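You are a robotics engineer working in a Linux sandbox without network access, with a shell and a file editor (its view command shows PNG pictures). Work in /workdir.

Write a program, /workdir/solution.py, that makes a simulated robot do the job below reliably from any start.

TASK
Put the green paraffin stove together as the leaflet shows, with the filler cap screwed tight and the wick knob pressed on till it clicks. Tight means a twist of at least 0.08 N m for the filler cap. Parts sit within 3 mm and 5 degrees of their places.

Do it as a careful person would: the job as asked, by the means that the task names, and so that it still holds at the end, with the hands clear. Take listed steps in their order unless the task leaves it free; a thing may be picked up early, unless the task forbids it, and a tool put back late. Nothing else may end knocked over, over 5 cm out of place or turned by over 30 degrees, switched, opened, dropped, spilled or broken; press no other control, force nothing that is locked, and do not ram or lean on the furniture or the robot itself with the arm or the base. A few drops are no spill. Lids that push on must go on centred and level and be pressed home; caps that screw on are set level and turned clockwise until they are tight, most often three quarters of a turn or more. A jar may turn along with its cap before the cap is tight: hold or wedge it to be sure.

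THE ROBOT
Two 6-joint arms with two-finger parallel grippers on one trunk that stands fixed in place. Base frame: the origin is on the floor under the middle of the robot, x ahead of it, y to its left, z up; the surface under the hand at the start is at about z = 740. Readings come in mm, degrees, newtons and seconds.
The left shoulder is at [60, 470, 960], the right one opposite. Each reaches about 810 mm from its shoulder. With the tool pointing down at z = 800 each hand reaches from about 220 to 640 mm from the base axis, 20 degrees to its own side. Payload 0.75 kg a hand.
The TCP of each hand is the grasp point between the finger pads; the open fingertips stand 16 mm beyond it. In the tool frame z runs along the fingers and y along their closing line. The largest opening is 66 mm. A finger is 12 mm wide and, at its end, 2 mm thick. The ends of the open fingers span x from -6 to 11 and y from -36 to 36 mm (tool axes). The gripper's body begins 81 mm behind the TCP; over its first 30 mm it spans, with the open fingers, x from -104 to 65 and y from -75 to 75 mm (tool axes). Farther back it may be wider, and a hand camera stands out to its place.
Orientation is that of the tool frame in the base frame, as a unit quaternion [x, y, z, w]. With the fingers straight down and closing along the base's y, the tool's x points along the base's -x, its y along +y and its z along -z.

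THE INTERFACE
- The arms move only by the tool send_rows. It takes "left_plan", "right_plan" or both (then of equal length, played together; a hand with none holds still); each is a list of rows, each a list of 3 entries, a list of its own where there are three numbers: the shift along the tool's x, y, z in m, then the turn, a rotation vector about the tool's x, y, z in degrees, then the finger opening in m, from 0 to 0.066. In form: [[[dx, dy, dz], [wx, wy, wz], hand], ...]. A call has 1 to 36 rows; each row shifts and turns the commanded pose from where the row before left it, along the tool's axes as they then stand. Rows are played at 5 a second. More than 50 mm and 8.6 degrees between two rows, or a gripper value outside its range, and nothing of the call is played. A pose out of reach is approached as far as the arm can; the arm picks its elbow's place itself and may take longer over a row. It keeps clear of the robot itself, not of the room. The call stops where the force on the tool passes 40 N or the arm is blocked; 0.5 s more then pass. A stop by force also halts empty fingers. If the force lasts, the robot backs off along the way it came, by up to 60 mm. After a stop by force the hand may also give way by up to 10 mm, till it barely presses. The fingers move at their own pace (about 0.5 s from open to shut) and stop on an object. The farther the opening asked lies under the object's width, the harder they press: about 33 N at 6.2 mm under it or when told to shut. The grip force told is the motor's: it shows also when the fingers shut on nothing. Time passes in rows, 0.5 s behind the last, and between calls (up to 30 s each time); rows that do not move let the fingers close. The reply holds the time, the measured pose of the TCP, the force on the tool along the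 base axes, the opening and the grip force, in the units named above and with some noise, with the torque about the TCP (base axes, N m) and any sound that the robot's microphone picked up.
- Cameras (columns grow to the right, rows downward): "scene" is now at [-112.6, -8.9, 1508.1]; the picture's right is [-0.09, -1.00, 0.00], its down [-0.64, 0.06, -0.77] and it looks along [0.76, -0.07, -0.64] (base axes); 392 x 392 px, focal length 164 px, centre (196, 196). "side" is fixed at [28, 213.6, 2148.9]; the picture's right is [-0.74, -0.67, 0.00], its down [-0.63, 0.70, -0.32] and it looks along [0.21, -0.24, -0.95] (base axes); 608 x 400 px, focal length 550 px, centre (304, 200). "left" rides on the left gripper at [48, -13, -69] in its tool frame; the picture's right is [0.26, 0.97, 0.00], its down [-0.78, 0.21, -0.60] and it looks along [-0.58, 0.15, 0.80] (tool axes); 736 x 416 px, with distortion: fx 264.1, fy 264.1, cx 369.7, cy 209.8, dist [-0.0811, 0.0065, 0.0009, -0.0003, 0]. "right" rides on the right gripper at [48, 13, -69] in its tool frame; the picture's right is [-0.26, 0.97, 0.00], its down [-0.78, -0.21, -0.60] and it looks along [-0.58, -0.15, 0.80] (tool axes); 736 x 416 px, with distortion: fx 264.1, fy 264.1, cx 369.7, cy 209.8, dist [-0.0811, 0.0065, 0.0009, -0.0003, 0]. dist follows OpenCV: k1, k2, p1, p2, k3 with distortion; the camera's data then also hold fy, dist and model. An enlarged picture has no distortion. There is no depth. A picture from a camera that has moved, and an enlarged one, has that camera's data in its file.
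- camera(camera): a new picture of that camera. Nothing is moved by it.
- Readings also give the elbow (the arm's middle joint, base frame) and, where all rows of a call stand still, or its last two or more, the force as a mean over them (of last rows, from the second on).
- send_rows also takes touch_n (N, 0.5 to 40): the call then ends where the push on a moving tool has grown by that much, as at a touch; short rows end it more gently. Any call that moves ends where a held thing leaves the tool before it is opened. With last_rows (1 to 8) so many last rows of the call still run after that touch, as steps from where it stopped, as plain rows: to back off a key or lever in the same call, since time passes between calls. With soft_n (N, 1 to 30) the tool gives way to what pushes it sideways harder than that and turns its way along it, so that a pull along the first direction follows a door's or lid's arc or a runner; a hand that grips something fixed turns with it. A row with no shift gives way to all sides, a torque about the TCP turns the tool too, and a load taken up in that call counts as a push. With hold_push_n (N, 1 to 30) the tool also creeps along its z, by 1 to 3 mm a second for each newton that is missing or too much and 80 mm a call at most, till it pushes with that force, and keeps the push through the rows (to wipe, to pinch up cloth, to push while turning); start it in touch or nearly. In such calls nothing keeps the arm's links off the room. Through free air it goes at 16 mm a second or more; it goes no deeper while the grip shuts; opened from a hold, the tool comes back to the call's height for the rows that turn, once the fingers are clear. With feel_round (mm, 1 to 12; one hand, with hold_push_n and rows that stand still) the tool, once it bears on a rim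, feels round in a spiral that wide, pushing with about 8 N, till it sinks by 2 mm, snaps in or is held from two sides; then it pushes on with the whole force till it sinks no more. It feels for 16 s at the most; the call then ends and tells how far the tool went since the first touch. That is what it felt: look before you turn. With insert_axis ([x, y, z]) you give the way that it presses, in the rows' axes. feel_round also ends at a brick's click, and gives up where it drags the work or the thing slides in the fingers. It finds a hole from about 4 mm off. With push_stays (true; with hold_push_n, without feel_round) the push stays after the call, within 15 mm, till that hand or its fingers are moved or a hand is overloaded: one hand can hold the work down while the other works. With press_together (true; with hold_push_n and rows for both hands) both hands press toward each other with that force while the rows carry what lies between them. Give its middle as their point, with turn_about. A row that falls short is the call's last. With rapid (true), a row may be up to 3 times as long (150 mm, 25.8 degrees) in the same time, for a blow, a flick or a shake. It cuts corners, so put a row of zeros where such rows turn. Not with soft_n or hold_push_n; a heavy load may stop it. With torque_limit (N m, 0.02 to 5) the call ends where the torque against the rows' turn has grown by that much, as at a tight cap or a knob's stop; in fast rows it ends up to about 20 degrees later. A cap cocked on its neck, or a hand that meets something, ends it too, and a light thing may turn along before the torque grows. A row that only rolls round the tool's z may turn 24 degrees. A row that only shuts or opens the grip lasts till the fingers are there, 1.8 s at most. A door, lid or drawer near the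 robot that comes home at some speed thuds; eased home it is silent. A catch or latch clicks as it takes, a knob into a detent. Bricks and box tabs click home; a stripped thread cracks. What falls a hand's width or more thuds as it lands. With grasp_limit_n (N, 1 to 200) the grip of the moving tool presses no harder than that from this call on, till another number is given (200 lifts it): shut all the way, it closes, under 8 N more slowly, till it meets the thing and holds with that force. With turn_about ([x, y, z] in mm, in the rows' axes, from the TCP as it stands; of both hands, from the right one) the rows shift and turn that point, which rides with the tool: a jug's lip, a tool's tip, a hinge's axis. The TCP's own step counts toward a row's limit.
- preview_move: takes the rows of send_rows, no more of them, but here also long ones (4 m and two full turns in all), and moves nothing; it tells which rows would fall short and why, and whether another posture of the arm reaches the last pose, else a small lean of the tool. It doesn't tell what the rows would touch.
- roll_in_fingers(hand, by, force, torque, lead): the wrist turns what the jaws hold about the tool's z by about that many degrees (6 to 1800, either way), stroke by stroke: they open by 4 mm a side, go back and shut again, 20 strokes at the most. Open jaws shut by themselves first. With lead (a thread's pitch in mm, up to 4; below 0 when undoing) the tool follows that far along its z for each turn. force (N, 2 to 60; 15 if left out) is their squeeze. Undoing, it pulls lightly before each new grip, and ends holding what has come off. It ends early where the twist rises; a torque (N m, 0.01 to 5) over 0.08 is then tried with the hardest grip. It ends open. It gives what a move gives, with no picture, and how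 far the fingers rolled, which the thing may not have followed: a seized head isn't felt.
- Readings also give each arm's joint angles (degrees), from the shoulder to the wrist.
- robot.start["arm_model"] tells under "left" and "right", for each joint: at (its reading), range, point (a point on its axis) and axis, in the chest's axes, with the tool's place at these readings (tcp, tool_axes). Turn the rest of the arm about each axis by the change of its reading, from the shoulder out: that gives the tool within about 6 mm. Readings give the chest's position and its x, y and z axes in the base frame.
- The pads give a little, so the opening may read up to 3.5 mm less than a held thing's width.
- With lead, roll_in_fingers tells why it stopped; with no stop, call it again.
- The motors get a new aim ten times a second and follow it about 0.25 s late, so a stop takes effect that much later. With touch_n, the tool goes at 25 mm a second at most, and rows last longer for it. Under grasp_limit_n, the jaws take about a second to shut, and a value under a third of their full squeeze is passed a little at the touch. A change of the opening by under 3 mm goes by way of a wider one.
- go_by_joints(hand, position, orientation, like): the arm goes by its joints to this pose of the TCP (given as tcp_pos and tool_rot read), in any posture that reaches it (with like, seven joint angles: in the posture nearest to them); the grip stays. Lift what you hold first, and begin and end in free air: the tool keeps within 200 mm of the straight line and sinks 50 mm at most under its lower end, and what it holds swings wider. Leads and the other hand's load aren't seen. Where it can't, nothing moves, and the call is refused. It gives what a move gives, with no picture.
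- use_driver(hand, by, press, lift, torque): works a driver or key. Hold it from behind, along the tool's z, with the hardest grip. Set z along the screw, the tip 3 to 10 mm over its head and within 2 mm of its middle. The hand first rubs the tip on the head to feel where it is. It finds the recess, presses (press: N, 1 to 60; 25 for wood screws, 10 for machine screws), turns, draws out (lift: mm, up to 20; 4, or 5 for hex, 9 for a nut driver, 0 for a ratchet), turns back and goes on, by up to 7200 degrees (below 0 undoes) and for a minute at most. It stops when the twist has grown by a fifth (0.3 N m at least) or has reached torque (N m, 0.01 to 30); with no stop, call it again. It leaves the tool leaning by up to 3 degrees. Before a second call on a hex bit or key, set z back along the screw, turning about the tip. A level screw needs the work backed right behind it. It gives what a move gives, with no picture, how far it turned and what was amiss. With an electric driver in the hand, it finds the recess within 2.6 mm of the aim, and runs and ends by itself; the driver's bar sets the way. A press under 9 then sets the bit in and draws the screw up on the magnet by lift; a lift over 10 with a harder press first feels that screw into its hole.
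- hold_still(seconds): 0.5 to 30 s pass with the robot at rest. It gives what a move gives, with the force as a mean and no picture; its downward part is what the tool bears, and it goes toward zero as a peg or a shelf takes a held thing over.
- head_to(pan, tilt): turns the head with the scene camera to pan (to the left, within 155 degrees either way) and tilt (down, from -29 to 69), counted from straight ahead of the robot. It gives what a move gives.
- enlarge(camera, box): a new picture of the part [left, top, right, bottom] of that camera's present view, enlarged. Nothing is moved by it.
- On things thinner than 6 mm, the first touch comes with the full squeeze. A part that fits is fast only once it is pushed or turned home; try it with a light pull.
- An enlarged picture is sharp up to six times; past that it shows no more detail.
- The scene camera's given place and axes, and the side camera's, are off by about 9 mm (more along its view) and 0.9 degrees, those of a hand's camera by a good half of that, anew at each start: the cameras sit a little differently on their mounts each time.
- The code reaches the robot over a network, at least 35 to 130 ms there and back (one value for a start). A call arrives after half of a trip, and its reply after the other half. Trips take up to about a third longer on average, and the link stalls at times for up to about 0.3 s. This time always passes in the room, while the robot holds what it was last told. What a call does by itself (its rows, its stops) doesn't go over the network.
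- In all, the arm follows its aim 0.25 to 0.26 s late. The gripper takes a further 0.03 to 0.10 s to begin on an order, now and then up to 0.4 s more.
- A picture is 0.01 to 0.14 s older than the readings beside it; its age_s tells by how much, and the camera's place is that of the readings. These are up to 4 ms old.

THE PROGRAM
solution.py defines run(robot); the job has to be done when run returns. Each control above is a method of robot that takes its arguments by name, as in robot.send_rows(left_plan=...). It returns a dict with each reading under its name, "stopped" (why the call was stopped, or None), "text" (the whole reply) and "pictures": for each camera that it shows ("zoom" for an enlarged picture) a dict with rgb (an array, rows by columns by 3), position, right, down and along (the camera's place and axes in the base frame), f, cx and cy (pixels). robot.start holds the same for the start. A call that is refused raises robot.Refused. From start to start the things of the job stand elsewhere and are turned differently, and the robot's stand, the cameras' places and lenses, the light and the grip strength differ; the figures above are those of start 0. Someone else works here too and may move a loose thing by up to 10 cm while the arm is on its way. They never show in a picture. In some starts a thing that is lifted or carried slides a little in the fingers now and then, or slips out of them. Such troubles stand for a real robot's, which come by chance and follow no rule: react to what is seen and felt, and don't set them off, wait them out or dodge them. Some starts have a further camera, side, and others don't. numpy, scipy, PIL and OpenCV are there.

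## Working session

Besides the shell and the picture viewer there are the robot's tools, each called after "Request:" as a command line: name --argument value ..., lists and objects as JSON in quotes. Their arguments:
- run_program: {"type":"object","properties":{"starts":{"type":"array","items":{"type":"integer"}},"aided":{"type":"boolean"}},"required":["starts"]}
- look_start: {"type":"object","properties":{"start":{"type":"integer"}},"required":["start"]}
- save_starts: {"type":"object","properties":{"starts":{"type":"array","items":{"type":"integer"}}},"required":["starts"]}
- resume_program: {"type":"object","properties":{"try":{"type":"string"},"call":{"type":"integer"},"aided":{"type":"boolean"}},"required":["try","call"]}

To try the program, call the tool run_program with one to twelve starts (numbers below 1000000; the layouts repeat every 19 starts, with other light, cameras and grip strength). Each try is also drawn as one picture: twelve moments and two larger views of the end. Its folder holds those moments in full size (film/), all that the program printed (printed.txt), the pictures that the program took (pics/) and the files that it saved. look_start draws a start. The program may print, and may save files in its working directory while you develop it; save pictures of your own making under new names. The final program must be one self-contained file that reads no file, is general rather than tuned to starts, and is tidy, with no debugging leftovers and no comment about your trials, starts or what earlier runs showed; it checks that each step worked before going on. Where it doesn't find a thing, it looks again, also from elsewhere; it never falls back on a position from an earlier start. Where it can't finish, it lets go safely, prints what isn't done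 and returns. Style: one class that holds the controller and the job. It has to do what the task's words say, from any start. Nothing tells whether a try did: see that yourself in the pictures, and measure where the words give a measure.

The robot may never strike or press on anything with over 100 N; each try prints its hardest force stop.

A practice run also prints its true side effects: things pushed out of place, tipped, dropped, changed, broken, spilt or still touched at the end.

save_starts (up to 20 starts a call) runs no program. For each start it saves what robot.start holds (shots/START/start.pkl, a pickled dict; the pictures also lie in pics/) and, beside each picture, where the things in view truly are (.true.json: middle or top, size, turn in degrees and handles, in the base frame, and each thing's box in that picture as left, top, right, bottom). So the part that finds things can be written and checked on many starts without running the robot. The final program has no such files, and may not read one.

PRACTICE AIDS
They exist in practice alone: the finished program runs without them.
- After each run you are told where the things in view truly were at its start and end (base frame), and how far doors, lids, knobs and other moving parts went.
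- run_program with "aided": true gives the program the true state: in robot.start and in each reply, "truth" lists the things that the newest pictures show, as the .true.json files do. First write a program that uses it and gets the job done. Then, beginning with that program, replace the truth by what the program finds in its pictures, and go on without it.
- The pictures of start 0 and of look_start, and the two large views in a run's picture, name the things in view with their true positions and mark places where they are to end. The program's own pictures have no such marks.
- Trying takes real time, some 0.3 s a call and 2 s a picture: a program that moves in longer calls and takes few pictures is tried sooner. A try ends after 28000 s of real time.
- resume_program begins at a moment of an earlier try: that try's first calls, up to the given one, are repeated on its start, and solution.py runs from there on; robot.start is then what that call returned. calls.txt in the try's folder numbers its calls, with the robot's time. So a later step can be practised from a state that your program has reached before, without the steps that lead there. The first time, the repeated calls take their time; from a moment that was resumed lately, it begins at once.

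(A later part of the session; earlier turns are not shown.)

```bash
cd /workdir; grep -v 'step miss' runs/017_start0/log.txt | cut -c1-420
```

```text
wall 19:14:48
[0 0] preset 0
[2] TEXT send_rows ["left joints allow a turn about the tool's z of: [180.0, -170.0]"] ["left joints allow a turn about the tool's z of"]
[4] TEXT send_rows ["right joints allow a turn about the tool's z of: [170.0, -180.0]"] ["right joints allow a turn about the tool's z of"]
[4 7] MARK survey real 15
[4 7] MARK part0 real 15
[4 7] PICK filler cap right (-2.7, 0, 7) 0 0 at [ 275.54 -329.27  751.65]
[5] TEXT send_rows ["right joints allow a turn about the tool's z of: [130.0, -210.0]"] ["right joints allow a turn about the tool's z of"]
[6 11] fit CAP pic 6 sup 0.67/73 d [ 0.32  0.49  0.17  0.   -0.02 -0.  ] tilt 0.0
[7] TEXT send_rows ["right joints allow a turn about the tool's z of: [130.0, -210.0]"] ["right joints allow a turn about the tool's z of"]
[8] TEXT send_rows ["right joints allow a turn about the tool's z of: [130.0, -210.0]"] ["right joints allow a turn about the tool's z of"]
[9] TEXT send_rows ["right joints allow a turn about the tool's z of: [140.0, -210.0]"] ["right joints allow a turn about the tool's z of"]
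[10] TEXT send_rows ["right joints allow a turn about the tool's z of: [140.0, -210.0]"] ["right joints allow a turn about the tool's z of"]
[11] TEXT send_rows ["right joints allow a turn about the tool's z of: [140.0, -210.0]"] ["right joints allow a turn about the tool's z of"]
[12] TEXT send_rows ["right joints allow a turn about the tool's z of: [140.0, -210.0]"] ["right joints allow a turn about the tool's z of"]
[13 17] fit CAP pic 13 sup 0.68/73 d [ 0.29  0.14 -0.18  0.01 -0.02  0.  ] tilt 0.0
[14] TEXT send_rows ["right joints allow a turn about the tool's z of: [140.0, -210.0]"] ["right joints allow a turn about the tool's z of"]
[15] TEXT send_rows ["right joints allow a turn about the tool's z of: [140.0, -210.0]"] ["right joints allow a turn about the tool's z of"]
[16] TEXT send_rows ["right joints allow a turn about the tool's z of: [140.0, -210.0]"] ["right joints allow a turn about the tool's z of"]
[17] TEXT send_rows ["right joints allow a turn about the tool's z of: [140.0, -210.0]"] ["right joints allow a turn about the tool's z of"]
[18] TEXT send_rows ["right joints allow a turn about the tool's z of: [140.0, -210.0]"] ["right joints allow a turn about the tool's z of"]
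[19] TEXT send_rows ["right joints allow a turn about the tool's z of: [140.0, -210.0]"] ["right joints allow a turn about the tool's z of"]
[20] TEXT send_rows ["right joints allow a turn about the tool's z of: [140.0, -210.0]"] ["right joints allow a turn about the tool's z of"]
[21] TEXT send_rows ["right joints allow a turn about the tool's z of: [140.0, -210.0]"] ["right joints allow a turn about the tool's z of"]
[22] TEXT send_rows ["right joints allow a turn about the tool's z of: [140.0, -210.0]"] ["right joints allow a turn about the tool's z of"]
[23] TEXT send_rows ["right joints allow a turn about the tool's z of: [140.0, -210.0]"] ["right joints allow a turn about the tool's z of"]
[24] TEXT send_rows ["right joints allow a turn about the tool's z of: [140.0, -210.0]"] ["right joints allow a turn about the tool's z of"]
[25 27] fit CAP pic 25 sup 0.71/65 d [ 0.19  0.   -0.21  0.62 -0.26  0.  ] tilt 0.8
[25 27] picked width 28.4 32.7 grip [-0.04  0.09 20.03]
[25 27] MARK held0 real 58
[26] TEXT send_rows ["right joints allow a turn about the tool's z of: [270.0, -70.0]"] ["right joints allow a turn about the tool's z of"]
[27] TEXT send_rows ["right joints allow a turn about the tool's z of: [330.0, -20.0]"] ["right joints allow a turn about the tool's z of"]
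[28 39] fit CAP pic 28 sup 0.72/64 d [ 0.1  -0.02  0.02  0.08 -0.17  0.  ] tilt 0.4
[29 39] fit TANK pic 29 sup 0.81/234 d [-0.32 -0.12 -0.16  0.    0.01  0.08] tilt 0.0
[30] TEXT send_rows ["right joints allow a turn about the tool's z of: [330.0, -20.0]"] ["right joints allow a turn about the tool's z of"]
[31] TEXT send_rows ["right joints allow a turn about the tool's z of: [330.0, -20.0]"] ["right joints allow a turn about the tool's z of"]
[32] TEXT send_rows ["right joints allow a turn about the tool's z of: [330.0, -20.0]"] ["right joints allow a turn about the tool's z of"]
[33] TEXT send_rows ["right joints allow a turn about the tool's z of: [330.0, -20.0]"] ["right joints allow a turn about the tool's z of"]
[34] TEXT send_rows ["right joints allow a turn about the tool's z of: [330.0, -20.0]"] ["right joints allow a turn about the tool's z of"]
[35] TEXT send_rows ["right joints allow a turn about the tool's z of: [330.0, -20.0]"] ["right joints allow a turn about the tool's z of"]
[36] TEXT send_rows ["right joints allow a turn about the tool's z of: [330.0, -20.0]"] ["right joints allow a turn about the tool's z of"]
[37] TEXT send_rows ["right joints allow a turn about the tool's z of: [330.0, -20.0]"] ["right joints allow a turn about the tool's z of"]
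[38] TEXT send_rows ["right joints allow a turn about the tool's z of: [330.0, -20.0]"] ["right joints allow a turn about the tool's z of"]
[39] TEXT send_rows ["right joints allow a turn about the tool's z of: [330.0, -20.0]"] ["right joints allow a turn about the tool's z of"]
[40] TEXT send_rows ["right joints allow a turn about the tool's z of: [330.0, -20.0]"] ["right joints allow a turn about the tool's z of"]
[41] TEXT send_rows ["right joints allow a turn about the tool's z of: [330.0, -20.0]"] ["right joints allow a turn about the tool's z of"]
[42] TEXT send_rows ["right joints allow a turn about the tool's z of: [330.0, -20.0]"] ["right joints allow a turn about the tool's z of"]
[43] TEXT send_rows ["right joints allow a turn about the tool's z of: [330.0, -20.0]"] ["right joints allow a turn about the tool's z of"]
[43 50] ENTER True [-0.32 -1.63 -0.23] tilt 0.6
[44] TEXT send_rows ["right joints allow a turn about the tool's z of: [330.0, -20.0]"] ["right joints allow a turn about the tool's z of"]
[44 51] SINK from [-0.32 -1.63 -0.23] to [-0.32 -1.47 -0.33] F [-5.0, -6.9, 7.7]
[44 51] ABOVE -0.33155486914210996
[44 51] MARK in0 real 143
[45] TEXT send_rows ["right joints allow a turn about the tool's z of: [330.0, -20.0]"] ["right joints allow a turn about the tool's z of"]
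[46] TEXT send_rows ["right joints allow a turn about the tool's z of: [330.0, -20.0]"] ["right joints allow a turn about the tool's z of"]
[46 54]   bear 3 point [-81.78   0.18  67.42] F [-0.1, 1.0, 12.9]
[46 54] to go 1010.0592642162806
[47] TEXT send_rows ["right joints allow a turn about the tool's z of: [220.0, -130.0]"] ["right joints allow a turn about the tool's z of"]
[47 55]   roll q6 -45.4 twist 0.143 M [0.23, -0.17, 0.04] w 28.8 16.8 foot [-81.76  -0.09  68.18]
[48] TEXT send_rows ["right joints allow a turn about the tool's z of: [110.0, -240.0]"] ["right joints allow a turn about the tool's z of"]
[48 57]   roll q6 64.9 twist 0.099 M [-0.17, 0.32, -0.05] w 28.8 17.7 foot [-81.94   0.03  67.19]
[49] TEXT send_rows ["right joints allow a turn about the tool's z of: [0.0, -340.0]"] ["right joints allow a turn about the tool's z of"]
[49 59]   roll q6 168.1 twist 0.081 M [-0.08, 0.1, 0.0] w 28.8 17.1 foot [-81.66   0.28  66.48]
[50] TEXT send_rows ["right joints allow a turn about the tool's z of: [0.0, -340.0]"] ["right joints allow a turn about the tool's z of"]
[51] TEXT send_rows ["right joints allow a turn about the tool's z of: [0.0, -340.0]"] ["right joints allow a turn about the tool's z of"]
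[52] TEXT send_rows ["right joints allow a turn about the tool's z of: [340.0, -10.0]"] ["right joints allow a turn about the tool's z of"]
[53 64] fit CAP pic 53 sup 0.74/73 d [ 0.39 -0.69  0.76 -0.08 -0.03 -0.  ] tilt 0.1
[53 64] cap at [-81.91  -0.24  67.51]
[54] TEXT send_rows ["right joints allow a turn about the tool's z of: [340.0, -10.0]"] ["right joints allow a turn about the tool's z of"]
[55] TEXT send_rows ["right joints allow a turn about the tool's z of: [340.0, -10.0]"] ["right joints allow a turn about the tool's z of"]
[56] TEXT send_rows ["right joints allow a turn about the tool's z of: [340.0, -10.0]"] ["right joints allow a turn about the tool's z of"]
[56 68]   bear 3 point [-81.89  -0.76  66.66] F [2.0, 4.8, 11.5]
[56 68] to go 755.4400004703521
[57] TEXT send_rows ["right joints allow a turn about the tool's z of: [230.0, -120.0]"] ["right joints allow a turn about the tool's z of"]
[57 70]   roll q6 -54.3 twist 0.107 M [-0.12, 0.14, 0.01] w 28.8 16.4 foot [-81.97  -0.    66.9 ]
[58] TEXT send_rows ["right joints allow a turn about the tool's z of: [120.0, -230.0]"] ["right joints allow a turn about the tool's z of"]
[58 72]   roll q6 55.6 twist 0.129 M [-0.08, 0.13, 0.02] w 28.8 15.5 foot [-81.54  -0.98  66.43]
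[59] TEXT send_rows ["right joints allow a turn about the tool's z of: [10.0, -340.0]"] ["right joints allow a turn about the tool's z of"]
[59 73]   roll q6 165.5 twist 0.139 M [-0.18, 0.03, 0.04] w 28.8 15.7 foot [-82.36  -1.12  65.53]
[60] TEXT send_rows ["right joints allow a turn about the tool's z of: [10.0, -340.0]"] ["right joints allow a turn about the tool's z of"]
[61] TEXT send_rows ["right joints allow a turn about the tool's z of: [10.0, -340.0]"] ["right joints allow a turn about the tool's z of"]
[62] TEXT send_rows ["right joints allow a turn about the tool's z of: [340.0, -10.0]"] ["right joints allow a turn about the tool's z of"]
[63 79] fit CAP pic 63 sup 0.68/73 d [-0.06  1.48  0.21  0.02  0.04 -0.  ] tilt 0.1
[63 79] cap at [-81.52  -0.9   66.17]
[64] TEXT send_rows ["right joints allow a turn about the tool's z of: [340.0, -10.0]"] ["right joints allow a turn about the tool's z of"]
[65] TEXT send_rows ["right joints allow a turn about the tool's z of: [340.0, -10.0]"] ["right joints allow a turn about the tool's z of"]
[65 82]   bear 3 point [-82.01  -0.87  65.16] F [0.3, 2.0, 8.8]
[65 82] to go 476.79814419678365
[66] TEXT send_rows ["right joints allow a turn about the tool's z of: [230.0, -120.0]"] ["right joints allow a turn about the tool's z of"]
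[66 84]   roll q6 -54.5 twist 0.110 M [0.23, -0.06, -0.01] w 28.8 16.2 foot [-81.8   -1.55  65.13]
[67] TEXT send_rows ["right joints allow a turn about the tool's z of: [120.0, -230.0]"] ["right joints allow a turn about the tool's z of"]
[67 86]   roll q6 55.7 twist 0.071 M [0.03, 0.17, 0.0] w 28.8 15.7 foot [-82.32  -0.94  64.55]
[68] TEXT send_rows ["right joints allow a turn about the tool's z of: [10.0, -340.0]"] ["right joints allow a turn about the tool's z of"]
[68 91]   roll q6 165.4 twist 0.121 M [0.01, -0.03, 0.07] w 28.8 16.1 foot [-81.66  -0.95  63.86]
[69] TEXT send_rows ["right joints allow a turn about the tool's z of: [10.0, -340.0]"] ["right joints allow a turn about the tool's z of"]
[70] TEXT send_rows ["right joints allow a turn about the tool's z of: [10.0, -340.0]"] ["right joints allow a turn about the tool's z of"]
[71] TEXT send_rows ["right joints allow a turn about the tool's z of: [340.0, -10.0]"] ["right joints allow a turn about the tool's z of"]
[72 97] fit CAP pic 72 sup 0.74/73 d [-0.34 -0.98  0.26 -0.05  0.03  0.  ] tilt 0.1
[72 97] cap at [-81.77  -1.22  64.09]
[73] TEXT send_rows ["right joints allow a turn about the tool's z of: [340.0, -10.0]"] ["right joints allow a turn about the tool's z of"]
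[74] TEXT send_rows ["right joints allow a turn about the tool's z of: [340.0, -10.0]"] ["right joints allow a turn about the tool's z of"]
[75] TEXT send_rows ["right joints allow a turn about the tool's z of: [340.0, -10.0]"] ["right joints allow a turn about the tool's z of"]
[75 100]   bear 3 point [-82.03  -1.12  64.57] F [-0.6, -0.2, 9.4]
[75 100] to go 264.9029641091343
[76] TEXT send_rows ["right joints allow a turn about the tool's z of: [320.0, -20.0]"] ["right joints allow a turn about the tool's z of"]
[76 101]   roll q6 -149.6 twist 0.144 M [0.08, 0.09, 0.04] w 28.8 16.1 foot [-82.05  -0.9   64.69]
[77] TEXT send_rows ["right joints allow a turn about the tool's z of: [230.0, -110.0]", 'stopped in row 20 (right hand): the torque grew by the amount asked; the commanded pose is now the measured one'] ["right joints allow a turn about the tool's z of"]
[78 108]   roll q6 -59.4 twist 1.000 M [0.35, -0.12, 0.01] w 29.2 16.7 foot [-81.25  -1.86  63.82]
[79] TEXT send_rows ["right joints allow a turn about the tool's z of: [230.0, -110.0]"] ["right joints allow a turn about the tool's z of"]
[79 109]     probe q6 -59.0 twist 0.136 M [-0.12, -0.05, 0.21] w 29.2 foot [-81.23  -1.92  63.9 ]
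[80] TEXT send_rows ["right joints allow a turn about the tool's z of: [230.0, -110.0]"] ["right joints allow a turn about the tool's z of"]
[80 110]     probe q6 -58.6 twist 0.257 M [-0.1, -0.06, 0.21] w 29.2 foot [-81.26  -1.85  63.83]
[81] TEXT send_rows ["right joints allow a turn about the tool's z of: [230.0, -120.0]"] ["right joints allow a turn about the tool's z of"]
[81 111]     probe q6 -57.5 twist 0.230 M [-0.22, -0.08, 0.17] w 29.2 foot [-81.15  -1.97  63.92]
[82] TEXT send_rows ["right joints allow a turn about the tool's z of: [230.0, -120.0]"] ["right joints allow a turn about the tool's z of"]
[82 112]     probe q6 -56.5 twist 0.234 M [0.1, -0.22, 0.27] w 29.2 foot [-80.94  -2.07  63.81]
[83] TEXT send_rows ["right joints allow a turn about the tool's z of: [230.0, -120.0]"] ["right joints allow a turn about the tool's z of"]
[83 114]     probe q6 -55.2 twist 0.181 M [-0.4, 0.34, 0.19] w 29.2 foot [-80.83  -2.29  63.8 ]
[84] TEXT send_rows ["right joints allow a turn about the tool's z of: [230.0, -120.0]"] ["right joints allow a turn about the tool's z of"]
[85] TEXT send_rows ["right joints allow a turn about the tool's z of: [230.0, -120.0]"] ["right joints allow a turn about the tool's z of"]
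[86] TEXT send_rows ["right joints allow a turn about the tool's z of: [230.0, -120.0]"] ["right joints allow a turn about the tool's z of"]
[87] TEXT send_rows ["right joints allow a turn about the tool's z of: [230.0, -120.0]"] ["right joints allow a turn about the tool's z of"]
[88] TEXT send_rows ["right joints allow a turn about the tool's z of: [230.0, -120.0]"] ["right joints allow a turn about the tool's z of"]
[89] TEXT send_rows ["right joints allow a turn about the tool's z of: [230.0, -120.0]"] ["right joints allow a turn about the tool's z of"]
[90] TEXT send_rows ["right joints allow a turn about the tool's z of: [230.0, -120.0]"] ["right joints allow a turn about the tool's z of"]
[91] TEXT send_rows ["right joints allow a turn about the tool's z of: [230.0, -120.0]"] ["right joints allow a turn about the tool's z of"]
[92] TEXT send_rows ["right joints allow a turn about the tool's z of: [230.0, -120.0]"] ["right joints allow a turn about the tool's z of"]
[93 123] fit CAP pic 93 sup 0.71/73 d [ 0.85 -2.53 -1.25  0.08  0.6  -0.  ] tilt 1.1
[94 123] fit TANK pic 94 sup 0.83/355 d [-0.2  -0.55  0.01  0.04 -0.01  0.13] tilt 0.0
[94 123] final [  -0.18   -1.24   -6.74    0.38   -1.56 -154.61]
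[94 123] MARK part1 real 441
[94 123] PICK wick knob right (0, 0, 10) 15 96 at [ 385.55 -376.34  751.67]
< truncated lines 134-164 >
...ight joints allow a turn about the tool's z of"]
[124] TEXT send_rows ["right joints allow a turn about the tool's z of: [170.0, -170.0]"] ["right joints allow a turn about the tool's z of"]
[125] TEXT send_rows ["right joints allow a turn about the tool's z of: [170.0, -170.0]"] ["right joints allow a turn about the tool's z of"]
[126] TEXT send_rows ["right joints allow a turn about the tool's z of: [170.0, -170.0]"] ["right joints allow a turn about the tool's z of"]
[127] TEXT send_rows ["right joints allow a turn about the tool's z of: [170.0, -170.0]"] ["right joints allow a turn about the tool's z of"]
[128] TEXT send_rows ["right joints allow a turn about the tool's z of: [170.0, -170.0]"] ["right joints allow a turn about the tool's z of"]
[129] TEXT send_rows ["right joints allow a turn about the tool's z of: [170.0, -170.0]"] ["right joints allow a turn about the tool's z of"]
[130] TEXT send_rows ["right joints allow a turn about the tool's z of: [170.0, -170.0]"] ["right joints allow a turn about the tool's z of"]
[131] TEXT send_rows ["right joints allow a turn about the tool's z of: [170.0, -170.0]"] ["right joints allow a turn about the tool's z of"]
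[132] TEXT send_rows ["right joints allow a turn about the tool's z of: [170.0, -170.0]"] ["right joints allow a turn about the tool's z of"]
[133] TEXT send_rows ["right joints allow a turn about the tool's z of: [170.0, -170.0]"] ["right joints allow a turn about the tool's z of"]
[133 166] ENTER True [ 0.58  0.14 10.6 ] tilt 0.4
[134] TEXT send_rows ["right joints allow a turn about the tool's z of: [170.0, -170.0]"] ["right joints allow a turn about the tool's z of"]
[135] TEXT send_rows ["right joints allow a turn about the tool's z of: [170.0, -170.0]"] ["right joints allow a turn about the tool's z of"]
[136] TEXT send_rows ["right joints allow a turn about the tool's z of: [170.0, -170.0]", 'heard: snap'] ["right joints allow a turn about the tool's z of", 'heard']
[136 169] SINK from [ 0.58  0.14 10.6 ] to [0.39 0.09 0.76] F [-2.9, -2.4, 12.8]
[136 169] ABOVE 0.7585161858514766
[136 169] MARK in1 real 571
[137] TEXT send_rows ["right joints allow a turn about the tool's z of: [170.0, -170.0]"] ["right joints allow a turn about the tool's z of"]
[138] TEXT send_rows ["right joints allow a turn about the tool's z of: [170.0, -170.0]"] ["right joints allow a turn about the tool's z of"]
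[139] TEXT send_rows ["right joints allow a turn about the tool's z of: [170.0, -170.0]"] ["right joints allow a turn about the tool's z of"]
[140] TEXT send_rows ["right joints allow a turn about the tool's z of: [170.0, -170.0]"] ["right joints allow a turn about the tool's z of"]
[141] TEXT send_rows ["right joints allow a turn about the tool's z of: [170.0, -170.0]"] ["right joints allow a turn about the tool's z of"]
[142] TEXT send_rows ["right joints allow a turn about the tool's z of: [170.0, -170.0]"] ["right joints allow a turn about the tool's z of"]
[143] TEXT send_rows ["right joints allow a turn about the tool's z of: [170.0, -170.0]"] ["right joints allow a turn about the tool's z of"]
[144 177] fit KNOB pic 144 sup 0.60/73 d [ 0.03 -0.78  0.9   0.24 -0.05 -0.  ] tilt 0.4
[145 177] fit TANK pic 145 sup 0.83/329 d [ 0.46 -0.3   0.04 -0.04 -0.03  0.11] tilt 0.0
[145 177] final [ -0.58  -0.48   1.27   0.34  -0.17 -48.3 ]
[146] TEXT send_rows ["right joints allow a turn about the tool's z of: [170.0, -170.0]"] ["right joints allow a turn about the tool's z of"]
[147] TEXT send_rows ["right joints allow a turn about the tool's z of: [170.0, -170.0]"] ["right joints allow a turn about the tool's z of"]
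[148] TEXT send_rows ["right joints allow a turn about the tool's z of: [170.0, -170.0]"] ["right joints allow a turn about the tool's z of"]
[149] TEXT send_rows ["right joints allow a turn about the tool's z of: [170.0, -170.0]"] ["right joints allow a turn about the tool's z of"]
[150] TEXT send_rows ["right joints allow a turn about the tool's z of: [170.0, -170.0]"] ["right joints allow a turn about the tool's z of"]
[151] TEXT send_rows ["right joints allow a turn about the tool's z of: [170.0, -170.0]"] ["right joints allow a turn about the tool's z of"]
[151 184]   bear 4 point [ 40.8  -73.53  85.14] F [4.4, 5.9, 8.3]
[152] TEXT send_rows ["right joints allow a turn about the tool's z of: [170.0, -170.0]"] ["right joints allow a turn about the tool's z of"]
[152 185]   bear 4 point [ 40.71 -73.54  84.94] F [2.1, 1.9, 9.2]
[153] TEXT send_rows ["right joints allow a turn about the tool's z of: [170.0, -170.0]"] ["right joints allow a turn about the tool's z of"]
[153 186]   bear 4 point [ 40.66 -73.62  84.83] F [11.6, 11.1, 15.3]
[154] TEXT send_rows ["right joints allow a turn about the tool's z of: [170.0, -170.0]"] ["right joints allow a turn about the tool's z of"]
[154 188]   bear 4 point [ 40.39 -73.83  84.89] F [9.7, 9.5, 17.1]
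[155] TEXT send_rows ["right joints allow a turn about the tool's z of: [170.0, -170.0]"] ["right joints allow a turn about the tool's z of"]
[155 189]   bear 4 point [ 40.24 -74.01  84.82] F [14.2, 14.6, 22.3]
[156] TEXT send_rows ["right joints allow a turn about the tool's z of: [170.0, -170.0]"] ["right joints allow a turn about the tool's z of"]
[156 190]   bear 4 point [ 40.02 -74.11  84.73] F [12.6, 12.1, 25.2]
[157] TEXT send_rows ["right joints allow a turn about the tool's z of: [170.0, -170.0]"] ["right joints allow a turn about the tool's z of"]
[157 191]   bear 4 point [ 39.7  -74.31  84.54] F [11.0, 11.6, 25.7]
[158] TEXT send_rows ["right joints allow a turn about the tool's z of: [170.0, -170.0]", 'stops so far: 1, the hardest at 40 N', 'stopped in row 3 (right hand): the force on the tool passed its limit at 40 N (the readings are from after the stop); the commanded pose is now the measured one'] ["right joints allow a turn about the tool's z of", 'stops so far']
[159] TEXT go_by_joints ['stops so far: 1, the hardest at 40 N'] ['stops so far']
[159 193] TROUBLE the right arm was stopped: stopped in row 3 (right hand): the force on the tool passed its limit at 40 N (the readings are from after the stop); the commanded pose is now the measured one
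[160] TEXT send_rows ["right joints allow a turn about the tool's z of: [170.0, -170.0]", 'stops so far: 1, the hardest at 40 N'] ["right joints allow a turn about the tool's z of", 'stops so far']
[161] TEXT send_rows ["right joints allow a turn about the tool's z of: [170.0, -170.0]", 'stops so far: 1, the hardest at 40 N'] ["right joints allow a turn about the tool's z of", 'stops so far']
[162] TEXT send_rows ["right joints allow a turn about the tool's z of: [170.0, -170.0]", 'stops so far: 1, the hardest at 40 N'] ["right joints allow a turn about the tool's z of", 'stops so far']
[162 197] MARK part5 real 657
[162 197] PICK heat shield right (0, 47.2, 69) 0 24 at [ 550.63 -291.5   751.86]
[163] TEXT send_rows ["right joints allow a turn about the tool's z of: [170.0, -180.0]", 'stops so far: 1, the hardest at 40 N'] ["right joints allow a turn about the tool's z of", 'stops so far']
[164 200] fit SHIELD pic 164 sup 0.79/160 d [-0.13 -0.59  0.61 -0.08 -0.16 -0.  ] tilt 0.1
[165] TEXT send_rows ["right joints allow a turn about the tool's z of: [170.0, -180.0]", 'stops so far: 1, the hardest at 40 N'] ["right joints allow a turn about the tool's z of", 'stops so far']
[166] TEXT send_rows ["right joints allow a turn about the tool's z of: [170.0, -180.0]", 'stops so far: 1, the hardest at 40 N'] ["right joints allow a turn about the tool's z of", 'stops so far']
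[167] TEXT send_rows ["right joints allow a turn about the tool's z of: [170.0, -180.0]", 'stops so far: 1, the hardest at 40 N'] ["right joints allow a turn about the tool's z of", 'stops so far']
[168] TEXT send_rows ["right joints allow a turn about the tool's z of: [170.0, -180.0]", 'stops so far: 1, the hardest at 40 N'] ["right joints allow a turn about the tool's z of", 'stops so far']
[169] TEXT send_rows ["right joints allow a turn about the tool's z of: [170.0, -180.0]", 'stops so far: 1, the hardest at 40 N'] ["right joints allow a turn about the tool's z of", 'stops so far']
[170] TEXT send_rows ["right joints allow a turn about the tool's z of: [170.0, -180.0]", 'stops so far: 1, the hardest at 40 N'] ["right joints allow a turn about the tool's z of", 'stops so far']
[171 206] fit SHIELD pic 171 sup 0.75/157 d [-0.01  0.3  -0.73  0.02 -0.03  0.  ] tilt 0.1
[172] TEXT send_rows ["right joints allow a turn about the tool's z of: [170.0, -180.0]", 'stops so far: 1, the hardest at 40 N'] ["right joints allow a turn about the tool's z of", 'stops so far']
[173] TEXT send_rows ["right joints allow a turn about the tool's z of: [170.0, -180.0]", 'stops so far: 1, the hardest at 40 N'] ["right joints allow a turn about the tool's z of", 'stops so far']
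[174] TEXT send_rows ["right joints allow a turn about the tool's z of: [170.0, -180.0]", 'stops so far: 1, the hardest at 40 N'] ["right joints allow a turn about the tool's z of", 'stops so far']
[175] TEXT send_rows ["right joints allow a turn about the tool's z of: [170.0, -180.0]", 'stops so far: 1, the hardest at 40 N'] ["right joints allow a turn about the tool's z of", 'stops so far']
[176] TEXT send_rows ["right joints allow a turn about the tool's z of: [170.0, -180.0]", 'stops so far: 1, the hardest at 40 N'] ["right joints allow a turn about the tool's z of", 'stops so far']
[177] TEXT send_rows ["right joints allow a turn about the tool's z of: [170.0, -180.0]", 'stops so far: 1, the hardest at 40 N'] ["right joints allow a turn about the tool's z of", 'stops so far']
[178] TEXT send_rows ["right joints allow a turn about the tool's z of: [170.0, -180.0]", 'stops so far: 1, the hardest at 40 N'] ["right joints allow a turn about the tool's z of", 'stops so far']
[179] TEXT send_rows ["right joints allow a turn about the tool's z of: [170.0, -180.0]", 'stops so far: 1, the hardest at 40 N'] ["right joints allow a turn about the tool's z of", 'stops so far']
[180] TEXT send_rows ["right joints allow a turn about the tool's z of: [170.0, -180.0]", 'stops so far: 1, the hardest at 40 N'] ["right joints allow a turn about the tool's z of", 'stops so far']
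[181 214] fit SHIELD pic 181 sup 0.75/139 d [-1.73 -0.17  0.15 -0.17  0.21 -0.  ] tilt 0.1
[181 214] picked width 2.5 32.8 grip [  4.82 -46.65  82.87]
[181 214] MARK held5 real 706
[182] TEXT send_rows ["right joints allow a turn about the tool's z of: [170.0, -170.0]", 'stops so far: 1, the hardest at 40 N'] ["right joints allow a turn about the tool's z of", 'stops so far']
[183 220] fit SHIELD pic 183 sup 0.78/139 d [-0.23  0.03  0.26  0.47 -0.07 -0.  ] tilt 0.6
[184 220] fit TANK pic 184 sup 0.75/282 d [-0.48 -0.68  0.07  0.03  0.04 -0.3 ] tilt 0.0
[185] TEXT send_rows ["right joints allow a turn about the tool's z of: [170.0, -170.0]", 'stops so far: 1, the hardest at 40 N'] ["right joints allow a turn about the tool's z of", 'stops so far']
[186] TEXT send_rows ["right joints allow a turn about the tool's z of: [170.0, -170.0]", 'stops so far: 1, the hardest at 40 N'] ["right joints allow a turn about the tool's z of", 'stops so far']
[187] TEXT send_rows ["right joints allow a turn about the tool's z of: [170.0, -170.0]", 'stops so far: 1, the hardest at 40 N'] ["right joints allow a turn about the tool's z of", 'stops so far']
[188] TEXT send_rows ["right joints allow a turn about the tool's z of: [170.0, -170.0]", 'stops so far: 1, the hardest at 40 N'] ["right joints allow a turn about the tool's z of", 'stops so far']
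[189] TEXT send_rows ["right joints allow a turn about the tool's z of: [170.0, -170.0]", 'stops so far: 1, the hardest at 40 N'] ["right joints allow a turn about the tool's z of", 'stops so far']
[190] TEXT send_rows ["right joints allow a turn about the tool's z of: [170.0, -170.0]", 'stops so far: 1, the hardest at 40 N'] ["right joints allow a turn about the tool's z of", 'stops so far']
[191] TEXT send_rows ["right joints allow a turn about the tool's z of: [170.0, -170.0]", 'stops so far: 1, the hardest at 40 N'] ["right joints allow a turn about the tool's z of", 'stops so far']
[192] TEXT send_rows ["right joints allow a turn about the tool's z of: [170.0, -170.0]", 'stops so far: 1, the hardest at 40 N'] ["right joints allow a turn about the tool's z of", 'stops so far']
[193] TEXT send_rows ["right joints allow a turn about the tool's z of: [170.0, -170.0]", 'stops so far: 1, the hardest at 40 N'] ["right joints allow a turn about the tool's z of", 'stops so far']
[194] TEXT send_rows ["right joints allow a turn about the tool's z of: [170.0, -170.0]", 'stops so far: 1, the hardest at 40 N'] ["right joints allow a turn about the tool's z of", 'stops so far']
[194 229] ENTER True [-1.16 -0.35  5.54] tilt 0.3
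[195] TEXT send_rows ["right joints allow a turn about the tool's z of: [170.0, -170.0]", 'stops so far: 1, the hardest at 40 N'] ["right joints allow a turn about the tool's z of", 'stops so far']
[196] TEXT send_rows ["right joints allow a turn about the tool's z of: [170.0, -170.0]", 'stops so far: 1, the hardest at 40 N'] ["right joints allow a turn about the tool's z of", 'stops so far']
[196 231] SINK from [-1.16 -0.35  5.54] to [-0.82 -0.3   0.98] F [8.7, 12.5, 6.7]
[196 231] ABOVE 0.9827758303435985
[196 231] MARK in5 real 764
[197] TEXT send_rows ["right joints allow a turn about the tool's z of: [170.0, -170.0]", 'stops so far: 1, the hardest at 40 N'] ["right joints allow a turn about the tool's z of", 'stops so far']
[198] TEXT send_rows ["right joints allow a turn about the tool's z of: [170.0, -170.0]", 'stops so far: 1, the hardest at 40 N'] ["right joints allow a turn about the tool's z of", 'stops so far']
[199] TEXT send_rows ["right joints allow a turn about the tool's z of: [170.0, -170.0]", 'stops so far: 1, the hardest at 40 N'] ["right joints allow a turn about the tool's z of", 'stops so far']
[200] TEXT send_rows ["right joints allow a turn about the tool's z of: [170.0, -170.0]", 'stops so far: 1, the hardest at 40 N'] ["right joints allow a turn about the tool's z of", 'stops so far']
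[201] TEXT send_rows ["right joints allow a turn about the tool's z of: [170.0, -170.0]", 'stops so far: 1, the hardest at 40 N'] ["right joints allow a turn about the tool's z of", 'stops so far']
[202] TEXT send_rows ["right joints allow a turn about the tool's z of: [170.0, -170.0]", 'stops so far: 1, the hardest at 40 N'] ["right joints allow a turn about the tool's z of", 'stops so far']
[203] TEXT send_rows ["right joints allow a turn about the tool's z of: [170.0, -170.0]", 'stops so far: 1, the hardest at 40 N'] ["right joints allow a turn about the tool's z of", 'stops so far']
[204 239] fit SHIELD pic 204 sup 0.86/175 d [ 0.16 -0.36 -0.56  0.26  0.76  0.  ] tilt 0.2
[205 239] fit TANK pic 205 sup 0.72/306 d [-0.55 -0.43 -0.04  0.04  0.12  0.01] tilt 0.1
[205 239] final [-0.99 -0.69  0.53  0.01  0.05 35.95]
```

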